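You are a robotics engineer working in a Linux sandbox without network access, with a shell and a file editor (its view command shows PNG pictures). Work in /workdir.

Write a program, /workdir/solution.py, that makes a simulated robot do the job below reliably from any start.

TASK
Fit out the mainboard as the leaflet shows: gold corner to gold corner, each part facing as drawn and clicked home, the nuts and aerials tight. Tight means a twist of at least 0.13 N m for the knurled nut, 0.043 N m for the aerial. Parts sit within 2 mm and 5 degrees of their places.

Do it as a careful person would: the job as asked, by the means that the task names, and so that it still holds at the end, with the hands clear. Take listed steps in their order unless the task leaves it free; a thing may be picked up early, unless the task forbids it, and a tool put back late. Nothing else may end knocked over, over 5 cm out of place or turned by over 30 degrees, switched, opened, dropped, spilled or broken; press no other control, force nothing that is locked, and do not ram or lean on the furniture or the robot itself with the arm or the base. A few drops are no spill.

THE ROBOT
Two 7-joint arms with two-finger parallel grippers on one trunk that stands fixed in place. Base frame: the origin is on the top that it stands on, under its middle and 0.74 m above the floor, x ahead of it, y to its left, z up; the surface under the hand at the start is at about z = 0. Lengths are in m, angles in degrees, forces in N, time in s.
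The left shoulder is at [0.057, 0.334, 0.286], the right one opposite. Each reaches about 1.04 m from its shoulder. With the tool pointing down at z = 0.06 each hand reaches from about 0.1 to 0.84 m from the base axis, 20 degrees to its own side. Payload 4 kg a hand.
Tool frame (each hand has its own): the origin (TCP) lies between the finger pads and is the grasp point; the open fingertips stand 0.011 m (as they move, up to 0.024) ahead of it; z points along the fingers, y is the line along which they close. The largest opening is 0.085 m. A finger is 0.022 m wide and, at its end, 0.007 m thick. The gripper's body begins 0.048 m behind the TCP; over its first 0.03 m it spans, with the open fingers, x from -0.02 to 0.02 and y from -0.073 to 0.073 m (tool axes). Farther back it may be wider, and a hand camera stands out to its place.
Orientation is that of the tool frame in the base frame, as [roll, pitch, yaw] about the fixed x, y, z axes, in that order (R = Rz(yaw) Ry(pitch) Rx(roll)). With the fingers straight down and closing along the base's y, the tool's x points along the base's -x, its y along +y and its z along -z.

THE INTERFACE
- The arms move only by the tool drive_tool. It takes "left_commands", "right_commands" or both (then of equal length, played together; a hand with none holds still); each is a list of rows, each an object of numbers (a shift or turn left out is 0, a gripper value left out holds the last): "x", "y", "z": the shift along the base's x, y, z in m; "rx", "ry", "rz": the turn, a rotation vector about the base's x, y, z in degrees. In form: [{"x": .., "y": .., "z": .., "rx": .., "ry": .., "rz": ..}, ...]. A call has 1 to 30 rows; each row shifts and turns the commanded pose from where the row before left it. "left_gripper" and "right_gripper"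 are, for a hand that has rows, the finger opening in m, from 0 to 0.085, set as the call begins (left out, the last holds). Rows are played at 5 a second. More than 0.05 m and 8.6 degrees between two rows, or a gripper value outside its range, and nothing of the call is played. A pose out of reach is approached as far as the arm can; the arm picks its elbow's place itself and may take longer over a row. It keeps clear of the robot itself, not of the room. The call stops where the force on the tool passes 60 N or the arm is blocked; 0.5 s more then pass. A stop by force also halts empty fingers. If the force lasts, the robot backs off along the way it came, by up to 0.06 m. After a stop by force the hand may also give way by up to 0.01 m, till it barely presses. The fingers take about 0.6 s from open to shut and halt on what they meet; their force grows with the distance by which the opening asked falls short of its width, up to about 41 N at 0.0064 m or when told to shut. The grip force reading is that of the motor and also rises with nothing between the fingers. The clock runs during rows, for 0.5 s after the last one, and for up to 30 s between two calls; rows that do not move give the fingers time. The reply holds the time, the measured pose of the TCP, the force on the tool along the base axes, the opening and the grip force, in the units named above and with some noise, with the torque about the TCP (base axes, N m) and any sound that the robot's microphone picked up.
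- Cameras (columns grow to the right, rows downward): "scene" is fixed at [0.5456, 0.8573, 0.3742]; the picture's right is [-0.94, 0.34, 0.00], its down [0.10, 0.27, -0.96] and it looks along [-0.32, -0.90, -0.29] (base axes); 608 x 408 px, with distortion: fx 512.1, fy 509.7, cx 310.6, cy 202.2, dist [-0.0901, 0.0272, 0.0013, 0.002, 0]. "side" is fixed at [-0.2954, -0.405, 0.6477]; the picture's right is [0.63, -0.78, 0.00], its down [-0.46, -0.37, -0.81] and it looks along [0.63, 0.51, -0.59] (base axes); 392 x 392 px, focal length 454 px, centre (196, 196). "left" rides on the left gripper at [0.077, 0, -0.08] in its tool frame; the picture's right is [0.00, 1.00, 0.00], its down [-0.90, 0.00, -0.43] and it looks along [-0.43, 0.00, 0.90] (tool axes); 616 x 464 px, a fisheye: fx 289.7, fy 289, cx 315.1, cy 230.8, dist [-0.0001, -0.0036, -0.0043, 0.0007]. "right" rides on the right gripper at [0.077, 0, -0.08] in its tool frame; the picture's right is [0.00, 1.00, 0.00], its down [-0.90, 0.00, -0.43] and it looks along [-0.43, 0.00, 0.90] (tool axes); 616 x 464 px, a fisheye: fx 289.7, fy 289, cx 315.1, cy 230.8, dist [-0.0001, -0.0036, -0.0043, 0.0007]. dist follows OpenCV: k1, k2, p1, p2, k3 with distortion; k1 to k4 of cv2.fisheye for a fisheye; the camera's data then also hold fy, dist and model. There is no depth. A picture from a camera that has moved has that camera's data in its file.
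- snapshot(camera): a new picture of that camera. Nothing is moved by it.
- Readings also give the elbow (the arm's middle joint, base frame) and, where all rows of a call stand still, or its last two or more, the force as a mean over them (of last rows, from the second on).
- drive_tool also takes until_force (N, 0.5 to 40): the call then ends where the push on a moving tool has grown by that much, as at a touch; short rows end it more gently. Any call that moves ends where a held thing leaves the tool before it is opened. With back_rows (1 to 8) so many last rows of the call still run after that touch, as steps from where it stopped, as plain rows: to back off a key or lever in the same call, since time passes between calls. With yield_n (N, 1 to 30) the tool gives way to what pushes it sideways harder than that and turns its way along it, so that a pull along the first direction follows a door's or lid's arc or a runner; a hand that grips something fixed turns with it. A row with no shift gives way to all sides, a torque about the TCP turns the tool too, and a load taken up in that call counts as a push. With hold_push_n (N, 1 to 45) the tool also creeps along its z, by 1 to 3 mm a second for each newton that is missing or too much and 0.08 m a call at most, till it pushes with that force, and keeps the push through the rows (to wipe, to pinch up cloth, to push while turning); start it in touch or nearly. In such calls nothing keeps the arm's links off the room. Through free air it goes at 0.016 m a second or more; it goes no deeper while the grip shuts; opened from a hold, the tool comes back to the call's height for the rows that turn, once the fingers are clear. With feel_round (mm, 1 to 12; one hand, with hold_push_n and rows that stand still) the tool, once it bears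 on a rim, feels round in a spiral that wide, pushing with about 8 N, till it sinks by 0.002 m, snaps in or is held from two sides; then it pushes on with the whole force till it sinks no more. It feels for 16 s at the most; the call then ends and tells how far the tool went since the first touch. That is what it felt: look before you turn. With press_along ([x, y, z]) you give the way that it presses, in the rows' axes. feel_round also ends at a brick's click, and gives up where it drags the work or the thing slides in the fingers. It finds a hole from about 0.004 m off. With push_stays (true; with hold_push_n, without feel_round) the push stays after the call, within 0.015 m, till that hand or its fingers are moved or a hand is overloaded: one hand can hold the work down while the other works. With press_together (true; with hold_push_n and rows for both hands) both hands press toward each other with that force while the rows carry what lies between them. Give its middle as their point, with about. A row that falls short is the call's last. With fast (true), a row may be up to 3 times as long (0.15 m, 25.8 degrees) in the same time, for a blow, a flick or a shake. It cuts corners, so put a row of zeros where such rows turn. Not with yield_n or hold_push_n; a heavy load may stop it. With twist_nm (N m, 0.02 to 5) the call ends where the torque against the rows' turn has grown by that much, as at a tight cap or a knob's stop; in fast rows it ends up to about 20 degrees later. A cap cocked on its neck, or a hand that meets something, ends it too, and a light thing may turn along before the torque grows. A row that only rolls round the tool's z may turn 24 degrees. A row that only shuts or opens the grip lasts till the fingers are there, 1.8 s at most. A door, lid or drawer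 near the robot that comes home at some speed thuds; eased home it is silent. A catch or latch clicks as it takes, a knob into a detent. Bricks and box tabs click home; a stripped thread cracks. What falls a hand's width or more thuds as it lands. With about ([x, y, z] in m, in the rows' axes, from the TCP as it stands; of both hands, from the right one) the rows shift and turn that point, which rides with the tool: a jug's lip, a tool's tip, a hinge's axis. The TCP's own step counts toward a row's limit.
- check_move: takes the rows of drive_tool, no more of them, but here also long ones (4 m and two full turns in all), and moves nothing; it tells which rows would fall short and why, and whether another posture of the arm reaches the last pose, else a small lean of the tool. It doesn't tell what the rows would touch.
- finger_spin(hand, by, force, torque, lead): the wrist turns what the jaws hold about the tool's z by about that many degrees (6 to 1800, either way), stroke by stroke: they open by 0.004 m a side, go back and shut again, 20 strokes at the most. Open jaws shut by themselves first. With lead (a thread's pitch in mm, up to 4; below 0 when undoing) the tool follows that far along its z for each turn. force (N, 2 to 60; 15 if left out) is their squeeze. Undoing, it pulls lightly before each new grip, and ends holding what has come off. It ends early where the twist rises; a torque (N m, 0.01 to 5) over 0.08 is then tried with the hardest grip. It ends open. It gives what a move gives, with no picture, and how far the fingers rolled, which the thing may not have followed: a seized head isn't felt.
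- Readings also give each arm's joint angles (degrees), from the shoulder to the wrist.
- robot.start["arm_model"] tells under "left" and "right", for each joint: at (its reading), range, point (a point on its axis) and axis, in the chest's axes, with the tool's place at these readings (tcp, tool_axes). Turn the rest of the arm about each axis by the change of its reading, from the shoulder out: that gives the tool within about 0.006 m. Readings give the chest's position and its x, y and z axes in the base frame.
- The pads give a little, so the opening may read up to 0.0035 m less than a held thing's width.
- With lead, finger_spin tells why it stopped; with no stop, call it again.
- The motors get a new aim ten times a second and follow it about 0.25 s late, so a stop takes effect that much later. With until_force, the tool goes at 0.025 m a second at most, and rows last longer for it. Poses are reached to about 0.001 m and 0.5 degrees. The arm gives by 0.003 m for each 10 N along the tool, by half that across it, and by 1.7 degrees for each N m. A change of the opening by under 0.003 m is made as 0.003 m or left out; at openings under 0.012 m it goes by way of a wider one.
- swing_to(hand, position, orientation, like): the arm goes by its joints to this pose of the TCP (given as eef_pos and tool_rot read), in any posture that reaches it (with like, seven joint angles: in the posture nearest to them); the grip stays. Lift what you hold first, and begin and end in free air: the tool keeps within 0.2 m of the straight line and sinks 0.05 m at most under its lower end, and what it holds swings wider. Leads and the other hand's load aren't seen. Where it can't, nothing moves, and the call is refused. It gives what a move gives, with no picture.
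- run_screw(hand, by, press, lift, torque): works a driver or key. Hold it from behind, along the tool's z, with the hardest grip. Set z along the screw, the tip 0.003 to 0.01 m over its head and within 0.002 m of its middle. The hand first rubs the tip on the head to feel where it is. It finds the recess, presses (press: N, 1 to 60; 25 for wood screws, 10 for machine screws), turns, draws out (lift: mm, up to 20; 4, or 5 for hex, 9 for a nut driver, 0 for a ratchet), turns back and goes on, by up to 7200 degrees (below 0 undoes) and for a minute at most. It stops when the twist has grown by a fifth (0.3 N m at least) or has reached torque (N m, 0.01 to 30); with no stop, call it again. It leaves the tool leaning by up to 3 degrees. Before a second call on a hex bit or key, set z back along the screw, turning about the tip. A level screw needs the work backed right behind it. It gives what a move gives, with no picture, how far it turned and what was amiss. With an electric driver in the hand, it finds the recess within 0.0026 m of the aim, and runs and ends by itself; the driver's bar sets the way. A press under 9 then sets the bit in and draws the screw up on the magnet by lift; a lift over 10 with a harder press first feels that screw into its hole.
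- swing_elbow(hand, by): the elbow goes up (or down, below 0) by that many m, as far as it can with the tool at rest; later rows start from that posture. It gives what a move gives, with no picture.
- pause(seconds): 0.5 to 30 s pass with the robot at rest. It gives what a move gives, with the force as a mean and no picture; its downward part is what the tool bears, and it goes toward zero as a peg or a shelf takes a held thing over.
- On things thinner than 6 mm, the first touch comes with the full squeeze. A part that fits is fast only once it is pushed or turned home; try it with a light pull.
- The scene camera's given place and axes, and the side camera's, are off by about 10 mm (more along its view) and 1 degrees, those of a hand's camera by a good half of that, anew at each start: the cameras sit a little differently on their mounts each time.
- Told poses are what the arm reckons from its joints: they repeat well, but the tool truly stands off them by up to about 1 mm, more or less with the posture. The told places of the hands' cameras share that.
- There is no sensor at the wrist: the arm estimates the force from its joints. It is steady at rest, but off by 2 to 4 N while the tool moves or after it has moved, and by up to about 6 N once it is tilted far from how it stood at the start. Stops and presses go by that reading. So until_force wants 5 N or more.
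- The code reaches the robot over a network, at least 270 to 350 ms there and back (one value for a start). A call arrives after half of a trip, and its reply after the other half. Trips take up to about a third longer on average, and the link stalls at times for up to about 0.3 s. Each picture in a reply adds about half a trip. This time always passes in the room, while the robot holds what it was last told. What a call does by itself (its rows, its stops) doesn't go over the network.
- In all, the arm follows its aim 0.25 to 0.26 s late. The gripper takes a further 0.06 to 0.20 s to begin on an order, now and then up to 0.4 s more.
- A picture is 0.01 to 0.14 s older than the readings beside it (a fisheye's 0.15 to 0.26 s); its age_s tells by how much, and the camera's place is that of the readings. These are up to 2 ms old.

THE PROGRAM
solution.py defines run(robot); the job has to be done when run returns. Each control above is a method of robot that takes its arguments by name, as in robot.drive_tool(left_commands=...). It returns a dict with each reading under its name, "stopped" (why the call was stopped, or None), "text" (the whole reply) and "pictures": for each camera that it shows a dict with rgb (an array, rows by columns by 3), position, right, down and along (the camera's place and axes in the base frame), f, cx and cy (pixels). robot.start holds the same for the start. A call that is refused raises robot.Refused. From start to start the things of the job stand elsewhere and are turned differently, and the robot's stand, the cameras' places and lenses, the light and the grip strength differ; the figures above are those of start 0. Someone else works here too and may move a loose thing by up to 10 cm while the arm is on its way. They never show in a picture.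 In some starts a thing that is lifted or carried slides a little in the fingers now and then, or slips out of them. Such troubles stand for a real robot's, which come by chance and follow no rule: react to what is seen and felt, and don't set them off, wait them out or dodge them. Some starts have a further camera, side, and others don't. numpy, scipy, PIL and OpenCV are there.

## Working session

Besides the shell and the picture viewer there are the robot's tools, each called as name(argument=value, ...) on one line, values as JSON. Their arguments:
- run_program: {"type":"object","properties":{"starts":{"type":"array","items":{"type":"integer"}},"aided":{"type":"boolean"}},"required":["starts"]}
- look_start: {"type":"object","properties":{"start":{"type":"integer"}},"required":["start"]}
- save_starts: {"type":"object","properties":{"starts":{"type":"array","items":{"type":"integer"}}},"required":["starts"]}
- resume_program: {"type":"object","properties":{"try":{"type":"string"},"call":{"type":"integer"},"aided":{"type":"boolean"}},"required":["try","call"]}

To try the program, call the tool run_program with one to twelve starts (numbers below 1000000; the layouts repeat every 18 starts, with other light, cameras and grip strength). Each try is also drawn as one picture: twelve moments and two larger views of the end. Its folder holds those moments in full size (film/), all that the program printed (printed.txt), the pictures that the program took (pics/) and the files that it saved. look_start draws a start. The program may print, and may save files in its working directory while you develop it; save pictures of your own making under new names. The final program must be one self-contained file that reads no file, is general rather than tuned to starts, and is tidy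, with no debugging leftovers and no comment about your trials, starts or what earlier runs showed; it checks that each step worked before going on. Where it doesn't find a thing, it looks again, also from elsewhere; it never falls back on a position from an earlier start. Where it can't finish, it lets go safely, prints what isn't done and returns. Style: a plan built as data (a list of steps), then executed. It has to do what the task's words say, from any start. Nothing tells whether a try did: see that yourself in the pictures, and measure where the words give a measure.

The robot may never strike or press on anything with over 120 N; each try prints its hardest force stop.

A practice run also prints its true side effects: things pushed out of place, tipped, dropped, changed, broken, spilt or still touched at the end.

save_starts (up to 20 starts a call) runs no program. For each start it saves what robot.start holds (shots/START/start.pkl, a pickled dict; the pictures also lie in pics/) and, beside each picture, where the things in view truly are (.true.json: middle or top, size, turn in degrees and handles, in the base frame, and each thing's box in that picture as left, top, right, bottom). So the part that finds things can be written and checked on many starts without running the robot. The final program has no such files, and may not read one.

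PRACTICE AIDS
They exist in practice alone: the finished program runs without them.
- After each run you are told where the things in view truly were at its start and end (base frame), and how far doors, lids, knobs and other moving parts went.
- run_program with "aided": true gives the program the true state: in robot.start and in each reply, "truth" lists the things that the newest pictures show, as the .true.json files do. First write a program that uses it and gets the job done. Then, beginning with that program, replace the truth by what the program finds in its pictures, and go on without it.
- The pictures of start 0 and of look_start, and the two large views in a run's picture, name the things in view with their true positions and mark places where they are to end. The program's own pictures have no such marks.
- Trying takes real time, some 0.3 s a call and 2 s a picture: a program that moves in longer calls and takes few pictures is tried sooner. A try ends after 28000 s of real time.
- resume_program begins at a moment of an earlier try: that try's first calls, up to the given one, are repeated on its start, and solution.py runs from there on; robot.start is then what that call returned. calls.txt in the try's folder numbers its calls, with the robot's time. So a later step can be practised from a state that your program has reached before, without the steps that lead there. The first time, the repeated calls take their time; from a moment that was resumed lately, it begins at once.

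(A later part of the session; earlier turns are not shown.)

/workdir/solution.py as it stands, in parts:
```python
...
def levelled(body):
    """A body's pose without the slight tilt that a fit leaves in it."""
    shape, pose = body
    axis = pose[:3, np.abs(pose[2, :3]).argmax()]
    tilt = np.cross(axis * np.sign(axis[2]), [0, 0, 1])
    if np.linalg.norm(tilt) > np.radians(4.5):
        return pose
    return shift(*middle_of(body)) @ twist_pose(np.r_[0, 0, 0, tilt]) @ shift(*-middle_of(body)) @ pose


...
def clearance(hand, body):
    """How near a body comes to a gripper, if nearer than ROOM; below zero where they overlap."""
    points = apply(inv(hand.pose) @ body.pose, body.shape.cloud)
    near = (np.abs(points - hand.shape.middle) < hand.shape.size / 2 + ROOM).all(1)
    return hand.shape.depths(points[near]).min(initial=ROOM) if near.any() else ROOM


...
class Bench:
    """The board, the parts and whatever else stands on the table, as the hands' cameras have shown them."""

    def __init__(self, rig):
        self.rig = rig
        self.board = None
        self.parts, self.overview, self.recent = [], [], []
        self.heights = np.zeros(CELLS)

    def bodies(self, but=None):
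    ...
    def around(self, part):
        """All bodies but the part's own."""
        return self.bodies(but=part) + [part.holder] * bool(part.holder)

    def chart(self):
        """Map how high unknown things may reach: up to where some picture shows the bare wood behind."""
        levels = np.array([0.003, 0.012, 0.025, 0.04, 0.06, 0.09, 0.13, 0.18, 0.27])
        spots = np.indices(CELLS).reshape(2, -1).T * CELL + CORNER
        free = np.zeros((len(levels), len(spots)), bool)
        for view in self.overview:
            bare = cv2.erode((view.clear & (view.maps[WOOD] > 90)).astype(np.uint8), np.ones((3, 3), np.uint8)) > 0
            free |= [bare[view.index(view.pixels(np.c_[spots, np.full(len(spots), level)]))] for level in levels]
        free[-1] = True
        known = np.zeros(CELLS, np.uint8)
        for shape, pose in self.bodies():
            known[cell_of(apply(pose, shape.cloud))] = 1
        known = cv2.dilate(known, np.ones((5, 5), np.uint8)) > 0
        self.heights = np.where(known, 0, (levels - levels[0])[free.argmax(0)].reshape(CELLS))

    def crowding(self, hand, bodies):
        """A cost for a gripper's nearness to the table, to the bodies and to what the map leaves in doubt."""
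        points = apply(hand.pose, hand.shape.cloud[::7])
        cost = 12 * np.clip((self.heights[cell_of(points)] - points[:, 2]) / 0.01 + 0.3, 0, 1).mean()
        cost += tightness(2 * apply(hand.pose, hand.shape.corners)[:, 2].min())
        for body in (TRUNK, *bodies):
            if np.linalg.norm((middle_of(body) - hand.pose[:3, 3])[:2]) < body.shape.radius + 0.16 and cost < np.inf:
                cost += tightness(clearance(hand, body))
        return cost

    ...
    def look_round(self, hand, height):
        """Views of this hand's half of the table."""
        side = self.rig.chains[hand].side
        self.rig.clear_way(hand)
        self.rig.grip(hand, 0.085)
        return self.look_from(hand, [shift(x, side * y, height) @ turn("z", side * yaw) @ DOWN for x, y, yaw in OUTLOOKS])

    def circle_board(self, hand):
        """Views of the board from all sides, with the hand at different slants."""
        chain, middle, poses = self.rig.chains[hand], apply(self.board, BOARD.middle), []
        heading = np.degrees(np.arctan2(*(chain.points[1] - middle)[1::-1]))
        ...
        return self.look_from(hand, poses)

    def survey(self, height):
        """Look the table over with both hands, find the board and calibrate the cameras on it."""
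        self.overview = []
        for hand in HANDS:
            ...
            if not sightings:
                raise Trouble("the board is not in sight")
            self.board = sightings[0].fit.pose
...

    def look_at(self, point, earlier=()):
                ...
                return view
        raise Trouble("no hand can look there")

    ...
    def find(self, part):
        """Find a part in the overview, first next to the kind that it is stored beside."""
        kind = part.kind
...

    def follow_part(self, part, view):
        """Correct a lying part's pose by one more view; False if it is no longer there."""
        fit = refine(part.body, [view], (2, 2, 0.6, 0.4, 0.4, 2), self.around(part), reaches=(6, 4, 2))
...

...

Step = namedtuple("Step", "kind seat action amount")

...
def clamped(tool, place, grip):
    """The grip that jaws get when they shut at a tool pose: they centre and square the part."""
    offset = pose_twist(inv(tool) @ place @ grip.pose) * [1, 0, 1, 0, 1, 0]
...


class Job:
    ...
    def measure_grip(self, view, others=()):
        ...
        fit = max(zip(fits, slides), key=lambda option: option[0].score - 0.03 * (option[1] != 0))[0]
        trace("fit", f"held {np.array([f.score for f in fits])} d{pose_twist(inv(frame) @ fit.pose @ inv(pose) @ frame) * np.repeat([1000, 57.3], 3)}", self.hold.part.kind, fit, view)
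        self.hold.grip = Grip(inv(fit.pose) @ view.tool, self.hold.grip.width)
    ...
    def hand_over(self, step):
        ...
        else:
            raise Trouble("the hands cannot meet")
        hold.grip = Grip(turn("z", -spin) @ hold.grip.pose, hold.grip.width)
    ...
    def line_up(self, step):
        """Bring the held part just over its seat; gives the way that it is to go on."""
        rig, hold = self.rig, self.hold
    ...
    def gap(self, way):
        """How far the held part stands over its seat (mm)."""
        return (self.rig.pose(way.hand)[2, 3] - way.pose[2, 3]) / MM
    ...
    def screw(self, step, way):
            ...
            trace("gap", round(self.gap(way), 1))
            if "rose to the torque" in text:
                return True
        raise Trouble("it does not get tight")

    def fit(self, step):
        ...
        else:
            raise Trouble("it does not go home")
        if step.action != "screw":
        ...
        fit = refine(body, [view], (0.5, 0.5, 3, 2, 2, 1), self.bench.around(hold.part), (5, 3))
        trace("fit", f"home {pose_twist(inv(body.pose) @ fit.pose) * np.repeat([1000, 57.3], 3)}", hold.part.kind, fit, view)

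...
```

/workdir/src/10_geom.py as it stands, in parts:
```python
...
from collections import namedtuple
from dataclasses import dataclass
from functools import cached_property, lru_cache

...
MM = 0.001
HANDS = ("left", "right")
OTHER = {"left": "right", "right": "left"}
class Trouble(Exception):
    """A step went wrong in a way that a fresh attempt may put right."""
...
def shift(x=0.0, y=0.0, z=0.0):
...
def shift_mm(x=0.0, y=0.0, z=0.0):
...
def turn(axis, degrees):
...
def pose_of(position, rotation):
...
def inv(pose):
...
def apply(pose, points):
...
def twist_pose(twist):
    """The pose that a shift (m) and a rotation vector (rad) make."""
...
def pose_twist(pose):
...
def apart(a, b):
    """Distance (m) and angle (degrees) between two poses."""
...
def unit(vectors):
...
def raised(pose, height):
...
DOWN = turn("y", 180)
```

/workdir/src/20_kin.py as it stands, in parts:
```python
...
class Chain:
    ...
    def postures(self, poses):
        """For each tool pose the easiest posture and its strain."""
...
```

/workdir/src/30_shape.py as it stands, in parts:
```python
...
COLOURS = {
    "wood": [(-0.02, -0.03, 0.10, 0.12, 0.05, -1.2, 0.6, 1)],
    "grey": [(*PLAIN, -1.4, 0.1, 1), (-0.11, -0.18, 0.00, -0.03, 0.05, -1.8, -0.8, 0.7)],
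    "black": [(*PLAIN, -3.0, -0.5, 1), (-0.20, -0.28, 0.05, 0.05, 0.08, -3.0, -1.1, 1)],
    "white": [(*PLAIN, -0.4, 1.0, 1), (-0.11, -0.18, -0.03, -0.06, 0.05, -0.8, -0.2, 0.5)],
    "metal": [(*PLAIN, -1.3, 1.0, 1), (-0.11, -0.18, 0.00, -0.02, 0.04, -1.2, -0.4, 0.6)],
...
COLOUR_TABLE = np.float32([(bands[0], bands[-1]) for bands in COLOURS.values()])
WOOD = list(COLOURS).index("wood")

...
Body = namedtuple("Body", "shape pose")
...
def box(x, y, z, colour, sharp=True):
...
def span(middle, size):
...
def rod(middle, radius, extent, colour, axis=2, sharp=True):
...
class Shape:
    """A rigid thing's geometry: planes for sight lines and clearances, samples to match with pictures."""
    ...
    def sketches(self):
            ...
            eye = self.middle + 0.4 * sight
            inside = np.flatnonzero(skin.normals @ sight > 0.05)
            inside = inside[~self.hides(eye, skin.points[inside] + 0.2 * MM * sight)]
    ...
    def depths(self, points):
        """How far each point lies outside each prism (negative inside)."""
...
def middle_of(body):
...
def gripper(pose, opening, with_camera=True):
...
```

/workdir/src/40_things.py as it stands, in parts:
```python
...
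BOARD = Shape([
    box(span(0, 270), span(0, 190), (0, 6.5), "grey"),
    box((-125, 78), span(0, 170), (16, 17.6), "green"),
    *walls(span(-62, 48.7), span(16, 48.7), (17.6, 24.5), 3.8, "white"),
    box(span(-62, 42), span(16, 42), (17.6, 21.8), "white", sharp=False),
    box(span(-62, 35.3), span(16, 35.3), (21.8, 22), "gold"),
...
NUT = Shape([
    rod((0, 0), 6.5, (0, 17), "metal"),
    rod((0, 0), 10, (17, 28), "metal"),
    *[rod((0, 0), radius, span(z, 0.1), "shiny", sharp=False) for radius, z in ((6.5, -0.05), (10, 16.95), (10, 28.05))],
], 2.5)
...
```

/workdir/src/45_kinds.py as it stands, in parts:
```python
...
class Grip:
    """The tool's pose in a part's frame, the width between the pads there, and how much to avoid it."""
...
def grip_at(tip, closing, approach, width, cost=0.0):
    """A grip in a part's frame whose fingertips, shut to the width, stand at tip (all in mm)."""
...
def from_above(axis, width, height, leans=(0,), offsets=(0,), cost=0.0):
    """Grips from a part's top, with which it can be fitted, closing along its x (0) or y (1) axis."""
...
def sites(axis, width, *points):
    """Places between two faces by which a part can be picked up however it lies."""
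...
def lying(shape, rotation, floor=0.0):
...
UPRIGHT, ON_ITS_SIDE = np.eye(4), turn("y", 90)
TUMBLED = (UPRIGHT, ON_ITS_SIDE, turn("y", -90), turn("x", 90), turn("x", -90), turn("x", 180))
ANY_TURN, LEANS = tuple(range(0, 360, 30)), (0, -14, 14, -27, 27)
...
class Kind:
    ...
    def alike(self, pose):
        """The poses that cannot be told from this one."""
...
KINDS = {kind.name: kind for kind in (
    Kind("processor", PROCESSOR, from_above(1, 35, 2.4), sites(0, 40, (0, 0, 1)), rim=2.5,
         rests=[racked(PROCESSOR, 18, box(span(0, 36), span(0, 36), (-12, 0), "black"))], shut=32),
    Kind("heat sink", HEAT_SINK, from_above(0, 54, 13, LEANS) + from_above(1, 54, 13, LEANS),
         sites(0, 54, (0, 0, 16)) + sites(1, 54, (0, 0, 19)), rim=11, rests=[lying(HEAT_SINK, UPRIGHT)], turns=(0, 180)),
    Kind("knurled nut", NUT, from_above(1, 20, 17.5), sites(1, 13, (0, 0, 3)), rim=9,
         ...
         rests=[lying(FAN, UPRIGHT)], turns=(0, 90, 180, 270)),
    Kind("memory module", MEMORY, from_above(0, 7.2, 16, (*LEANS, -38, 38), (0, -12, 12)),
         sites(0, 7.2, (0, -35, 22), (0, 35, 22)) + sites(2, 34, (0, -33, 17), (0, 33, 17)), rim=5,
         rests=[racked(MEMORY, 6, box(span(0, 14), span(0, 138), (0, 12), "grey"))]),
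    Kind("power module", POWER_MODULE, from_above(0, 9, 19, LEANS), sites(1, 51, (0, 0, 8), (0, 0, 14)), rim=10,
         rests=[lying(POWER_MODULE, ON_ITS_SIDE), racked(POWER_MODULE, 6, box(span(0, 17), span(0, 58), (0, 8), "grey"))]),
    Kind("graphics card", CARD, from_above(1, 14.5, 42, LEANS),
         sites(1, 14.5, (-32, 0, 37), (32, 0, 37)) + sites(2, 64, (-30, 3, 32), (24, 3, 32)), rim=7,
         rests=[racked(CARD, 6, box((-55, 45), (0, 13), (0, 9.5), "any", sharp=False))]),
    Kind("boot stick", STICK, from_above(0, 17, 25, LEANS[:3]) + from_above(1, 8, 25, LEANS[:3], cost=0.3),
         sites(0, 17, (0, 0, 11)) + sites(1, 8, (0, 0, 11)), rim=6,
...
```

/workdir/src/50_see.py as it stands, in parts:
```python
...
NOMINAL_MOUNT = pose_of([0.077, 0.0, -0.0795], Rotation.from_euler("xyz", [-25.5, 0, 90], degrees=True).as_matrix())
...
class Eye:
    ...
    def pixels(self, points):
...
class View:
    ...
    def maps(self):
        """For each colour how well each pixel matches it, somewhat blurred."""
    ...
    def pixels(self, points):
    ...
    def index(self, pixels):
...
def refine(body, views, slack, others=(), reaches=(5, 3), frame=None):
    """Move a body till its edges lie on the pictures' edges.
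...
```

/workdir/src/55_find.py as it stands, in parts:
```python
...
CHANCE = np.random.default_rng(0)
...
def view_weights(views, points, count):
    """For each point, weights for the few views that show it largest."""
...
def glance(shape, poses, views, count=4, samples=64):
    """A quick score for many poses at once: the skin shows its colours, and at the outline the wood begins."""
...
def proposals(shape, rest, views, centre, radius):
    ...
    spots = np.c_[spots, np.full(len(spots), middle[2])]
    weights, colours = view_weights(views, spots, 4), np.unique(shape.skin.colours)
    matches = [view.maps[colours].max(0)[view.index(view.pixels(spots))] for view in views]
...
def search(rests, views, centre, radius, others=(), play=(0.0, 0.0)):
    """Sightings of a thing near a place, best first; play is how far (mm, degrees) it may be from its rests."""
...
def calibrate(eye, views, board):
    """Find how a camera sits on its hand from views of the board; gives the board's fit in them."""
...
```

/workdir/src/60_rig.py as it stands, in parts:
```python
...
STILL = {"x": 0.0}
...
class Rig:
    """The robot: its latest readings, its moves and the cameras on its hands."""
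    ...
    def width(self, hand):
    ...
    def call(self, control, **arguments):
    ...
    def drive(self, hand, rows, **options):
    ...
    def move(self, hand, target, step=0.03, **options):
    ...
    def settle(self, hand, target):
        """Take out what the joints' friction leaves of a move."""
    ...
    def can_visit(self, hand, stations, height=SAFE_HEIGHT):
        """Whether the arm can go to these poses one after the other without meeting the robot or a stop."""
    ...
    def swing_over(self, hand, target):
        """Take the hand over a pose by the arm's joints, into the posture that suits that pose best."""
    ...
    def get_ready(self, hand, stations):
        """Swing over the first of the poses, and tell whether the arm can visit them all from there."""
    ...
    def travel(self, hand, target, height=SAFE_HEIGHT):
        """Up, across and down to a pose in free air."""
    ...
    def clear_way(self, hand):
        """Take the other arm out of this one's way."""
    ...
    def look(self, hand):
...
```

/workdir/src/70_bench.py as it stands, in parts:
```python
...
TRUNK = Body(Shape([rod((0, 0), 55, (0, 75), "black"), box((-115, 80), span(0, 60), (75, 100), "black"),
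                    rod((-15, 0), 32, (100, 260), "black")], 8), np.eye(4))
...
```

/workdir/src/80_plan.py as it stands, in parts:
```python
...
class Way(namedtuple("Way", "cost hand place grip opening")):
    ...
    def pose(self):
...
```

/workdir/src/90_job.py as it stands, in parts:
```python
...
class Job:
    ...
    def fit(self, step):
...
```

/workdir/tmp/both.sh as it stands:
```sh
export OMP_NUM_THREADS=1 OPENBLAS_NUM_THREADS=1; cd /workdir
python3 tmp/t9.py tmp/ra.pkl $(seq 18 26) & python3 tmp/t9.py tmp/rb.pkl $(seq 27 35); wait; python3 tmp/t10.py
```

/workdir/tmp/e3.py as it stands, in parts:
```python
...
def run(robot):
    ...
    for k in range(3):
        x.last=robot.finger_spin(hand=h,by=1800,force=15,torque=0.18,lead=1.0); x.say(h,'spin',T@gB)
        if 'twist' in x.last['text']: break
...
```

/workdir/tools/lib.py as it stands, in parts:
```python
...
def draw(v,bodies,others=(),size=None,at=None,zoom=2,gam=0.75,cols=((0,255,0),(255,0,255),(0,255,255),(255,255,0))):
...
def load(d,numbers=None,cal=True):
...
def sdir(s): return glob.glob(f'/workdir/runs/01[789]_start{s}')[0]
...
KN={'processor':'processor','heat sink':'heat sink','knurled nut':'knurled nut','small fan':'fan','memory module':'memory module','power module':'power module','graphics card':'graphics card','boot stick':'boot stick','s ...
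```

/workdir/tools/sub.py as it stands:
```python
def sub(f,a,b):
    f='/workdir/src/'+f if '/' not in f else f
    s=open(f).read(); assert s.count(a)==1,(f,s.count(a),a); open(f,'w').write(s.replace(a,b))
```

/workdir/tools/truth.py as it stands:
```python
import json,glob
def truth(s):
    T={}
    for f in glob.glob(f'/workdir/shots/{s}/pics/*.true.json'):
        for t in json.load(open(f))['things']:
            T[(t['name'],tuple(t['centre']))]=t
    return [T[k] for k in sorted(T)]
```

```bash
cd /workdir; cat > tmp/ed1.py <<'EOF'
exec(open('tools/sub.py').read())
sub('src/30_shape.py','WOOD = list(COLOURS).index("wood")','WOOD, SHINY = (list(COLOURS).index(name) for name in ("wood", "shiny"))')
sub('src/30_shape.py','inside = np.flatnonzero(skin.normals @ sight > 0.05)','inside = np.flatnonzero((skin.normals @ sight > 0.05) & (skin.colours != SHINY))')
sub('src/55_find.py','np.unique(shape.skin.colours)','np.setdiff1d(shape.skin.colours, SHINY)')
EOF
python3 tmp/ed1.py; sed -i 's/bad\[:8\]/bad[:18]/' tmp/t10.py;  K=nut bash tmp/both.sh
```

```text
knurled nut    true [0.   0.44 0.49] false [0.45 0.49] near-wrong [0. 0.] err [0.73 1.82] t 5.1
      (18, [0.0, 0.48], 0.43, 0.0, [0.3, 0.48, 0.01])
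      (19, [0.48, 0.52], 0.44, 0.0, [0.24, 0.31, 0.01])
      (20, [0.54, 0.49], 0.45, 0.0, [0.24, 0.45, 0.01])
      (22, [0.53, 0.48], 0.45, 0.0, [0.24, 0.4, 0.01])
      (24, [0.48, 0.5], 0.41, 0.0, [0.24, 0.51, 0.01])
      (25, [0.52, 0.52], 0.46, 0.0, [0.24, 0.45, 0.01])
      (26, [0.48, 0.53], 0.49, 0.0, [0.24, 0.36, 0.01])
      (27, [0.46, 0.48], 0.45, 0.0, [0.3, 0.42, 0.01])
      (28, [0.43, 0.48], 0.43, 0.0, [0.24, 0.31, 0.01])
      (29, [0.53, 0.56], 0.46, 0.0, [0.24, 0.4, 0.01])
      (30, [0.48, 0.46], 0.48, 0.0, [0.19, 0.3, 0.01])
      (31, [0.48, 0.52], 0.48, 0.0, [0.24, 0.41, 0.01])
      (32, [0.4, 0.4], 0.44, 0.0, [0.24, 0.31, 0.01])
      (33, [0.47, 0.5], 0.46, 0.0, [0.24, 0.45, 0.01])
      (34, [0.46, 0.49], 0.48, 0.0, [0.24, 0.4, 0.01])
```

```bash
cd /workdir; cat > tmp/s1.py <<'EOF'
exec(open('tools/lib.py').read())
s=18
PO=pickle.load(open('tmp/poses.pkl','rb'))
V=load(sdir(s)); P=[P for n,P in PO[s] if n=='knurled nut'][0]; at=apply(P,NUT.middle); print(at)
w=view_weights(V,at[None],16)[:,0]
ims=[]
for i in np.argsort(-w)[:8]:
    v=V[i]; im=draw(v,[],size=100,at=at,zoom=3); cv2.circle(im,(150,150),50,(0,255,0),1) ;ims.append(im); print(i,v.pixels(at),w[i])
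cv2.imwrite('tmp/a.png',np.vstack([np.hstack(ims[:4]),np.hstack(ims[4:])]))
rest=KINDS['knurled nut'].rests[0]
print(glance(NUT,P[None],V))
print([(round(x.rank,2),x.fit.pose[:3,3]) for x in search([rest],V,at,0.03)])
print([(round(x.rank,2),x.fit.pose[:3,3]) for x in search([rest],V,at,0.03,[TRUNK])])
EOF
python3 tmp/s1.py
```

```text
[ 0.04 -0.08  0.01]
5 [498.3  259.63] 10.79217401363728
13 [154.54 286.23] 9.433841405467087
4 [499.78 144.44] 9.308596564532518
14 [134.52 135.89] 8.238736963323635
6 [388.07 313.18] 6.667620560340709
12 [240.13 277.76] 5.562906980342652
8 [151.64 263.32] 4.611931465033286
1 [555.72 226.17] 3.542305943763279
[0.4]
[(np.float64(0.41), array([ 0.03, -0.07,  0.01]))]
[(np.float64(0.5), array([ 0.03, -0.07,  0.01]))]
```

View /workdir/tmp/a.png

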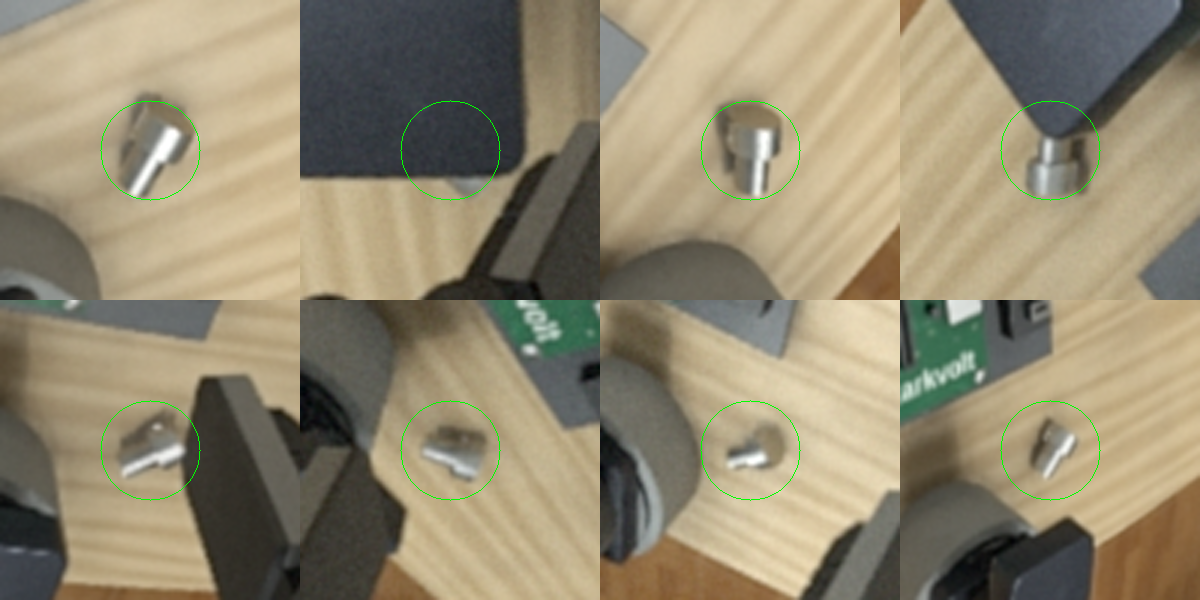

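```bash
cd /workdir; cat > src/70_bench.py <<'EOF'


# ---------------------------------------------------------------- what is known of the work place

TRUNK = Body(Shape([rod((0, 0), 55, (0, 75), "black"), box((-115, 80), span(0, 60), (75, 100), "black"),
                    rod((-15, 0), 32, (100, 260), "black")], 8), np.eye(4))
TABLE_MIDDLE, TABLE_RADIUS = np.array([0.3, 0.05]), 0.55
OUTLOOKS = ((0.43, 0.36, 180), (0.26, 0.25, 155), (0.45, 0.08, 120), (0.24, 0.50, 190))
CELL, CORNER, CELLS = 0.008, np.array([-0.2, -0.8]), (130, 200)
SPOTS = np.indices(CELLS).reshape(2, -1).T * CELL + CORNER
ROOM = 8 * MM
WORTH_A_LOOK, PLAUSIBLE, CONVINCING = 0.27, 0.36, 0.48
STILL_THERE = 0.33


@dataclass(eq=False)
class Part:
    """One part of the job: lying about (pose), fitted (seat, in the board's frame), in a hand, or lost near a point."""
    kind: Kind
    pose: np.ndarray = None
    seat: np.ndarray = None
    holder: Body = None
    lost_near: np.ndarray = None

    @property
    def body(self):
        return Body(self.kind.shape, self.pose)


def levelled(body):
    """A body's pose without the slight tilt that a fit leaves in it."""
    shape, pose = body
    axis = pose[:3, np.abs(pose[2, :3]).argmax()]
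    tilt = np.cross(axis * np.sign(axis[2]), [0, 0, 1])
    if np.linalg.norm(tilt) > np.radians(4.5):
        return pose
    return shift(*middle_of(body)) @ twist_pose(np.r_[0, 0, 0, tilt]) @ shift(*-middle_of(body)) @ pose


def cell_of(points):
    return tuple(np.clip(np.rint((points[:, :2] - CORNER) / CELL).astype(int), 0, np.subtract(CELLS, 1)).T)


def footprint(bodies):
    """The cells of the table that the bodies stand over, with a margin."""
    cells = np.zeros(CELLS, np.uint8)
    for shape, pose in bodies:
        cells[cell_of(apply(pose, shape.cloud))] = 1
    return cv2.dilate(cells, np.ones((5, 5), np.uint8)) > 0


def clearance(hand, body):
    """How near a body comes to a gripper, if nearer than ROOM; below zero where they overlap."""
    points = apply(inv(hand.pose) @ body.pose, body.shape.cloud)
    near = (np.abs(points - hand.shape.middle) < hand.shape.size / 2 + ROOM).all(1)
    return hand.shape.depths(points[near]).min(initial=ROOM) if near.any() else ROOM


def tightness(gap):
    return np.inf if gap < -2 * MM else 1.5 * (1 - min(gap, ROOM) / ROOM) ** 2 + 3 * max(0.0, 1 - gap / MM)


class Bench:
    """The board, the parts and whatever else stands on the table, as the hands' cameras have shown them."""

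    def __init__(self, rig, parts):
        self.rig, self.parts = rig, parts
        self.board = None
        self.overview, self.recent = [], []
        self.heights = np.zeros(CELLS)

    def bodies(self, but=None):
        """The board, then the robot's trunk, the holders and the parts."""
        parts = [part for part in self.parts if part is not but]
        return [Body(BOARD, self.board), TRUNK, *(part.holder for part in parts if part.holder),
                *(Body(part.kind.shape, self.board @ part.seat) for part in parts if part.seat is not None),
                *(part.body for part in parts if part.pose is not None)]

    def around(self, part):
        """All bodies but the part's own."""
        return self.bodies(but=part) + [part.holder] * bool(part.holder)

    def chart(self):
        """Map how high unknown things may reach: up to where some picture shows the bare wood behind."""
        levels = np.array([0.003, 0.012, 0.025, 0.04, 0.06, 0.09, 0.13, 0.18, 0.27])
        free = np.zeros((len(levels), len(SPOTS)), bool)
        for view in self.overview:
            bare = cv2.erode((view.clear & (view.maps[WOOD] > 90)).astype(np.uint8), np.ones((3, 3), np.uint8)) > 0
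            free |= [bare[view.index(view.pixels(np.c_[SPOTS, np.full(len(SPOTS), level)]))] for level in levels]
        free[-1] = True
        self.heights = np.where(footprint(self.bodies()), 0, (levels - levels[0])[free.argmax(0)].reshape(CELLS))

    def crowding(self, hand, bodies):
        """A cost for a gripper's nearness to the table, to the bodies and to what the map leaves in doubt."""
        points = apply(hand.pose, hand.shape.cloud[::7])
        cost = 12 * np.clip((self.heights[cell_of(points)] - points[:, 2]) / 0.01 + 0.3, 0, 1).mean()
        cost += tightness(2 * apply(hand.pose, hand.shape.corners)[:, 2].min())
        for body in bodies:
            if np.linalg.norm((middle_of(body) - hand.pose[:3, 3])[:2]) < body.shape.radius + 0.16 and cost < np.inf:
                cost += tightness(clearance(hand, body))
        return cost

    def free_spots(self, radius):
        """Places with this much bare table around them, and how much room there is."""
        taken = footprint(self.bodies()) | (self.heights > 0.01)
        room = cv2.distanceTransform((~taken).astype(np.uint8), cv2.DIST_L2, 5).ravel() * CELL
        coarse = (np.indices(CELLS).reshape(2, -1) % 4 == 0).all(0)
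        return SPOTS[coarse & (room > radius)], room[coarse & (room > radius)]

    # ---- taking views

    def look_from(self, hand, poses):
        views = []
        for pose in poses:
            if self.rig.get_ready(hand, [pose]):
                self.rig.travel(hand, pose)
                views.append(self.rig.look(hand))
        return views

    def look_round(self, hand, height):
        """Views of this hand's half of the table."""
        side = self.rig.chains[hand].side
        self.rig.clear_way(hand)
        self.rig.grip(hand, 0.085)
        return self.look_from(hand, [shift(x, side * y, height) @ turn("z", side * yaw) @ DOWN for x, y, yaw in OUTLOOKS])

    def circle_board(self, hand):
        """Views of the board from all sides, with the hand at different slants."""
        chain, middle, poses = self.rig.chains[hand], apply(self.board, BOARD.middle), []
        heading = np.degrees(np.arctan2(*(chain.points[1] - middle)[1::-1]))
        for yaw, pitch, roll in ((-80, 0, 0), (-25, -20, 0), (25, 0, 20), (80, 0, 0)):
            slant = turn("z", heading + yaw) @ DOWN @ turn("y", pitch) @ turn("x", roll * chain.side)
            poses.append(shift(*middle - apply(slant @ NOMINAL_MOUNT, 0.27 * unit([0, -0.2, 1]))) @ slant)
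        return self.look_from(hand, poses)

    def look_at(self, point, count, rise=0.095):
        """Views of a point from different sides, with the hand that high over it or, where it must be, higher."""
        poses = np.array([shift(*point[:2], point[2] + rise + more) @ turn("z", yaw) @ DOWN @ shift(x=aside)
                          for yaw in range(0, 360, 30) for more in (0, 0.04, 0.09) for aside in (0.015, 0.06)])
        bodies = self.bodies()
        costs = np.array([4 * self.crowding(gripper(raised(pose, -0.015), 0.085), bodies) for pose in poses])
        costs += 15 * np.linalg.norm(poses[:, :3, 3] - point, axis=1)
        costs, views = np.array([costs + self.rig.chains[hand].postures(poses)[1] for hand in HANDS]), []
        for _ in range(count + 8):
            idle = [[0.4 * (hand != self.rig.busy)] for hand in HANDS]
            side, best = np.unravel_index((costs + idle).argmin(), costs.shape)
            if len(views) == count or costs[side, best] == np.inf:
                break
            costs[side, best] = np.inf
            self.rig.clear_way(HANDS[side])
            if self.rig.width(HANDS[side]) < 0.08:
                self.rig.grip(HANDS[side], 0.085)
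            for view in self.look_from(HANDS[side], [poses[best]]):
                views.append(view)
                costs += 3 * np.clip(0.3 + poses[:, :3, 0] @ view.tool[:3, 0], 0, None)
        if not views:
            raise Trouble("no hand can look there")
        return views

    # ---- the board

    def find_board(self, views, centre, radius):
        sightings = search([lying(BOARD, UPRIGHT)], views, centre, radius, play=(5, 1))
        if not sightings:
            raise Trouble("the board is not in sight")
        self.board = sightings[0].fit.pose

    def survey(self, height):
        """Look the table over with both hands, find the board and calibrate the cameras on it."""
        overview = []
        for hand in HANDS:
            views = self.look_round(hand, height)
            self.find_board(views, TABLE_MIDDLE, 0.45)
            views += self.circle_board(hand)
            fit = calibrate(self.rig.eyes[hand], views, self.board)
            if fit.score < 0.4:
                raise Trouble("the board is not in sight")
            self.board = fit.pose
            overview += views
        self.overview, self.recent = overview, []
        self.chart()

    def follow_board(self, views, held=()):
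        """Correct the board's pose by new views; False if it is no longer there."""
        fit = refine(Body(BOARD, self.board), views, (2, 2, 1, 0.15, 0.15, 0.6), [*self.bodies()[1:], *held], (6, 4, 2))
        trace("board", f"v{views[0].number} s{fit.score:.2f}", pose_twist(inv(self.board) @ fit.pose) * np.repeat([1000, 57.3], 3))
        if fit.score > STILL_THERE:
            self.board = fit.pose
        return fit.score > STILL_THERE

    def check_board(self):
        views = self.look_at(apply(self.board, BOARD.middle), 2, 0.2)
        if not self.follow_board(views):
            self.find_board(views, self.board[:3, 3], 0.15)
            self.follow_board(views)

    # ---- the parts

    def pick_out(self, part, rests, views, centre, radius, play=(0, 0)):
        """Search views for a part, look at the likeliest sightings from close by, and take the best if it is good."""
        guesses, others, looks = search(rests, views, centre, radius, self.bodies(but=part), play), self.bodies(but=part), []
        points = [apply(guess.fit.pose, part.kind.shape.middle) for guess in guesses]
        odds = [guess.rank - 0.5 * max(0.0, np.linalg.norm(point - self.board[:3, 3]) - 0.33) for guess, point in zip(guesses, points)]
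        for k in np.argsort(odds)[::-1]:
            best = max((sighting.rank for sighting, _ in looks), default=0)
            if best > CONVINCING or len(looks) == 4 or guesses[k].rank < max(WORTH_A_LOOK, 0.8 * best):
                break
            if all(np.linalg.norm(apply(sighting.fit.pose, part.kind.shape.middle) - points[k]) > 0.02 for sighting, _ in looks):
                close = self.look_at(points[k], 2)
                sightings = search(rests, close, points[k], 0.025, others, play)
                trace("find", part.kind, guesses[k], sightings, close)
                looks += [(sighting, close) for sighting in sightings[:1]]
        looks = [look for look in looks if look[0].rank > PLAUSIBLE]
        if looks:
            self.adopt(part, *max(looks, key=lambda look: look[0].rank))
        return bool(looks)

    def adopt(self, part, sighting, views):
        shape, pose = part.kind.shape, sighting.fit.pose
        if sighting.rest.holder:
            part.holder = Body(sighting.rest.holder, levelled(Body(shape, pose)))
        settled, tilted = (refine(Body(shape, pose), views, slack, self.around(part), reaches=(4, 3, 2))
                           for slack in ((1, 1, 0.5, 0.5, 0.5, 1), (2, 2, 3, 6, 6, 3)))
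        is_tilted = tilted.score > 1.03 * settled.score and apart(tilted.pose, settled.pose)[1] > 6
        part.pose, part.lost_near = tilted.pose if is_tilted else levelled(Body(shape, settled.pose)), None
        self.heights[footprint([part.body, *[part.holder] * bool(part.holder)])] = 0
        self.recent = views + self.recent[:6]

    def find(self, part):
        """Find a part in the overview, first next to the kind that it is stored beside."""
        kind = part.kind
        beside = [other.holder for other in self.parts if other.kind.name == kind.beside and other.holder]
        places = [(middle_of(holder), 0.16) for holder in beside[:1]] + [(TABLE_MIDDLE, TABLE_RADIUS)]
        return any(self.pick_out(part, kind.rests, self.overview + self.recent, *place) for place in places)

    def find_again(self, part, seat):
        """Find a lost part, however it lies now: in new views of where it was lost, then of the whole table."""
        shape, point = part.kind.shape, part.lost_near
        on_table = [lying(shape, rotation) for rotation in TUMBLED]
        if point is not None:
            views = self.look_at(np.r_[point[:2], 0.02], 3, 0.19)
            stands = [self.board @ seat, *[part.holder.pose] * bool(part.holder)] if part.holder else [self.board @ seat]
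            for stand in stands:
                if np.linalg.norm((stand[:3, 3] - point)[:2]) < 0.1:
                    if self.pick_out(part, [lying(shape, UPRIGHT, stand[2, 3] + 3 * MM)], views, stand[:3, 3], 0.03, (5, 9)):
                        return True
            if self.pick_out(part, on_table, views, point, 0.16, (3, 3)):
                return True
            if self.pick_out(part, [lying(shape, rotation, 0.02) for rotation in TUMBLED], views, point, 0.12, (10, 15)):
                return True
        self.overview = [view for hand in HANDS for view in self.look_round(hand, CHANCE.uniform(0.21, 0.3))]
        self.recent = []
        return self.find(part) or self.pick_out(part, on_table, self.overview, TABLE_MIDDLE, TABLE_RADIUS, (3, 3))

    def follow_part(self, part, view):
        """Correct a lying part's pose by one more view; False if it is no longer there."""
        fit = refine(part.body, [view], (2, 2, 0.6, 0.4, 0.4, 2), self.around(part), reaches=(6, 4, 2))
        trace("fit", "hover", part.kind, fit, view)
        if fit.score > STILL_THERE:
            part.pose = levelled(Body(part.kind.shape, fit.pose))
        return fit.score > STILL_THERE

    def shows_seated(self, part, views):
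        """Whether the views show a part on its seat."""
        body = Body(part.kind.shape, self.board @ part.seat)
        fit = refine(body, views, (0.7, 0.7, 3, 2, 2, 1), self.around(part), (5, 3))
        trace("fit", f"home {pose_twist(inv(body.pose) @ fit.pose) * np.repeat([1000, 57.3], 3)}", part.kind, fit, views[0])
        distance, angle = apart(body.pose, fit.pose)
        return fit.score > STILL_THERE and distance < 2.5 * MM and angle < 5
EOF
cat > src/80_plan.py <<'EOF'


# ---------------------------------------------------------------- choosing hands and grips

Pick = namedtuple("Pick", "cost part way aim then")
Meeting = namedtuple("Meeting", "cost way spin")
MEETING_PLACE = np.array([0.38, 0.0, 0.25])
HANDOVER_COST, DETOUR_COST = 5.0, 12.0
TO_TAKE, TO_LET_GO = (16 * MM, 10 * MM, 6 * MM), (10 * MM, 6 * MM)


class Way(namedtuple("Way", "cost hand place grip opening")):
    """A hand with a grip on a part at a place, and how wide it can open there."""

    @property
    def pose(self):
        return self.place @ self.grip.pose


def by_cost(options):
    return sorted((option for option in options if option.cost < np.inf), key=lambda option: option.cost)


def site_grips(part):
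    """Grips from above on a part as it lies, as deep as what it lies on allows; each with the part's pose."""
    floor = apply(part.pose, part.kind.shape.corners)[:, 2].min()
    for site, place in itertools.product(part.kind.sites, part.kind.alike(part.pose)):
        closing, down = np.eye(3)[site.axis], -place[2, :3]
        if abs(closing @ down) > 0.4:
            continue
        height = (apply(place, site.point * MM)[2] - floor) / MM
        down = unit(down - closing * (closing @ down))
        for lean, sign in itertools.product(np.radians([0, -15, 15, -30, 30, -45, 45, -60, 60]), (1, -1)):
            approach = np.cos(lean) * down + np.sin(lean) * np.cross(closing, down)
            depth = min(9.0, (height - 2.2 - 11 * abs(np.sin(lean))) / np.cos(lean))
            if depth > -3.5 and approach[2] > -0.6:
                cost = 3 * abs(lean) + max(0.0, -depth / 3)
                yield place, grip_at(site.point + depth * approach, sign * closing, approach, site.width, cost)


def meeting_places(giver, taker, side):
    """Poses of a part at the meeting place that turn two tool axes (in its frame) each toward its own arm."""
    across = -side * unit(giver - taker)
    other = unit(np.cross(across, np.eye(3)[np.abs(across).argmin()]))
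    frame = pose_of(np.zeros(3), np.array([np.cross(across, other), across, other]))
    return np.array([shift(*MEETING_PLACE) @ turn("z", yaw) @ turn("y", roll) @ frame
                     for yaw in (0, -25, 25) for roll in range(0, 360, 20)])


class Planner:
    """Rates the ways to take, pass and fit a part by the arms' ease and the room that the grippers have."""

    def __init__(self, bench):
        self.bench, self.chains = bench, bench.rig.chains

    def ways(self, hand, options, bodies, spares):
        """The options (a part's pose and a grip) that a hand can carry out from above, best first."""
        options = [(place, grip) for place, grip in options if (place @ grip.pose)[2, 2] < -0.45]
        if not options:
            return []
        ways, strains = [], self.chains[hand].postures([place @ grip.pose for place, grip in options])[1]
        for (place, grip), strain in zip(options, strains):
            for opening in {min(grip.width + spare, 0.085) for spare in spares if strain < np.inf}:
                crowding = self.bench.crowding(gripper(place @ grip.pose, opening), bodies)
                ways.append(Way(grip.cost + strain + crowding + 50 * (spares[0] + grip.width - opening), hand, place, grip, opening))
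        best = {}
        for way in by_cost(ways):
            best.setdefault((way.grip, way.place.tobytes()), way)
        return list(best.values())

    def seatings(self, hand, part, seat, grips):
        places = part.kind.alike(self.bench.board @ seat)
        return self.ways(hand, itertools.product(places, grips), self.bench.around(part), TO_LET_GO)

    def fitting_grips(self, hand, part, seat):
        """The grips with which a hand can fit a part, each with its best seating."""
        return {way.grip: way for way in reversed(self.seatings(hand, part, seat, part.kind.grips))}

    def set_downs(self, hand, part, grip):
        """The ways to put a held part back in its holder or else on the bare table, where both hands get at it."""
        shape, bodies = part.kind.shape, self.bench.around(part)
        ways = self.ways(hand, [(place, grip) for place in part.kind.alike(part.holder.pose)], bodies, TO_LET_GO) if part.holder else []
        spots, room = self.bench.free_spots(shape.radius + 0.02)
        if ways or not len(spots):
            return ways
        overhead = [shift(*spot, 0.04) @ turn("z", 180) @ DOWN for spot in spots]
        costs = sum(np.minimum(chain.postures(overhead)[1], 6) for chain in self.chains.values()) - 40 * np.minimum(room, 0.09)
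        rest = min((pose for rotation in TUMBLED for pose in part.kind.alike(lying(shape, rotation).pose)),
                   key=lambda pose: (pose @ grip.pose)[2, 2] + 10 * apply(pose, shape.middle)[2])
        rest = shift(*-apply(rest, shape.middle)[:2]) @ rest
        places = [shift(*spot) @ turn("z", yaw) @ rest for spot in spots[np.argsort(costs)[:3]] for yaw in range(0, 360, 45)]
        return self.ways(hand, [(place, grip) for place in places], bodies, TO_LET_GO)

    def meetings(self, hand, kind, grip, fitting):
        """The ways in which the other hand can take a part that this one holds, with one of the fitting grips."""
        options = []
        for (taking, seating), spin in itertools.product(fitting.items(), kind.turns):
            giver = gripper(turn("z", -spin) @ grip.pose, grip.width + TO_LET_GO[0])
            if giver.pose[:3, 2] @ taking.pose[:3, 2] < 0.4:
                taker = gripper(taking.pose, min(taking.width + 12 * MM, 0.085))
                lenses = np.linalg.norm(((giver.pose - taker.pose) @ NOMINAL_MOUNT)[:3, 3])
                options.append(Meeting(seating.cost + tightness(clearance(taker, giver)) - 2 * lenses, taking, spin))
        meetings = []
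        for cost, taking, spin in by_cost(options)[:4]:
            giving = turn("z", -spin) @ grip.pose
            places = meeting_places(giving[:3, 2], taking.pose[:3, 2], self.chains[hand].side)
            strains = sum(self.chains[arm].postures(places @ pose)[1] + 3 * np.clip((places @ pose)[:, 2, 2] + 0.4, 0, None)
                          for arm, pose in ((hand, giving), (OTHER[hand], taking.pose)))
            opening = min(taking.width + 12 * MM, 0.085)
            meetings += [Meeting(cost + strain, Way(cost, OTHER[hand], place, taking, opening), spin)
                         for place, strain in zip(places, strains)]
        return by_cost(meetings)

    def picks(self, part, seat):
        """The ways to pick a part up: to fit it with that grip, to pass it on, or first to move it to a better place."""
        fitting = {hand: self.fitting_grips(hand, part, seat) for hand in HANDS}
        bodies, places = self.bench.bodies(), part.kind.alike(part.pose)
        takes = by_cost(way for hand in HANDS for way in self.ways(hand, itertools.product(places, part.kind.grips), bodies, TO_TAKE))
        picks = by_cost(Pick(way.cost + fitting[way.hand][way.grip].cost, part, way, "fit", fitting[way.hand][way.grip])
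                        for way in takes if way.grip in fitting[way.hand])
        if picks and picks[0].cost < 2 * HANDOVER_COST:
            return picks
        aside = by_cost(way for hand in HANDS for way in self.ways(hand, site_grips(part), bodies, TO_TAKE))
        for way in aside[:10]:
            for meeting in self.meetings(way.hand, part.kind, way.grip, fitting[OTHER[way.hand]])[:1]:
                picks.append(Pick(way.cost + meeting.cost + HANDOVER_COST, part, way, "pass", None))
        if not part.holder and min((pick.cost for pick in picks), default=np.inf) > DETOUR_COST:
            for way in by_cost(takes + aside)[:3]:
                for down in self.set_downs(way.hand, part, way.grip)[:1]:
                    picks.append(Pick(way.cost + down.cost + DETOUR_COST, part, way, "move", down))
        return by_cost(picks)
EOF
cat > tmp/ed1.py <<'EOF'
exec(open('tools/sub.py').read())
sub('src/45_kinds.py','''from_above(0, 9, 19, LEANS), sites(1, 51, (0, 0, 8), (0, 0, 14)), rim=10,''','''from_above(0, 9, 19, LEANS, (0, -12, 12)),
         sites(1, 51, (0, 0, 8), (0, 0, 14)) + sites(2, 38, (0, -15, 19), (0, 0, 19), (0, 15, 19)), rim=10,''')
sub('src/70_bench.py','''stands = [self.board @ seat, *[part.holder.pose] * bool(part.holder)] if part.holder else [self.board @ seat]
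            for stand in stands:''','''for stand in [self.board @ seat] + ([part.holder.pose] if part.holder else []):''')
EOF
python3 tmp/ed1.py
cat > src/90_job.py <<'EOF'


# ---------------------------------------------------------------- the job

Step = namedtuple("Step", "kind seat action amount")

# In the leaflet's order: the kind of part, its seat on the board (mm), and how it goes home, with what
# force (N) or twist (N m).
PLAN = [
    Step("processor", (-62, 16, 22), "lay", 8),
    Step("heat sink", (-62, 16, 28), "lay", 8),
    Step("knurled nut", (-62, -42, 33), "screw", 0.18),
    Step("knurled nut", (-62, 74, 33), "screw", 0.18),
    Step("fan", (-62, 16, 60), "click", 22),
    Step("memory module", (0, 12, 20), "click", 30),
    Step("memory module", (25, 12, 20), "click", 30),
    Step("power module", (63, 35, 20), "click", 30),
    Step("graphics card", (-53.4, -79.45, 20), "click", 30),
    Step("drive", (110, 40, 10), "click", 30),
    Step("boot stick", (110, -55, 22), "click", 25),
    Step("aerial", (-114, -12, 33.6), "screw", 0.06),
    Step("aerial", (-114, 62, 33.6), "screw", 0.06),
]

# Things that are easy to tell are looked for first; once known, they cannot be mistaken for the others.
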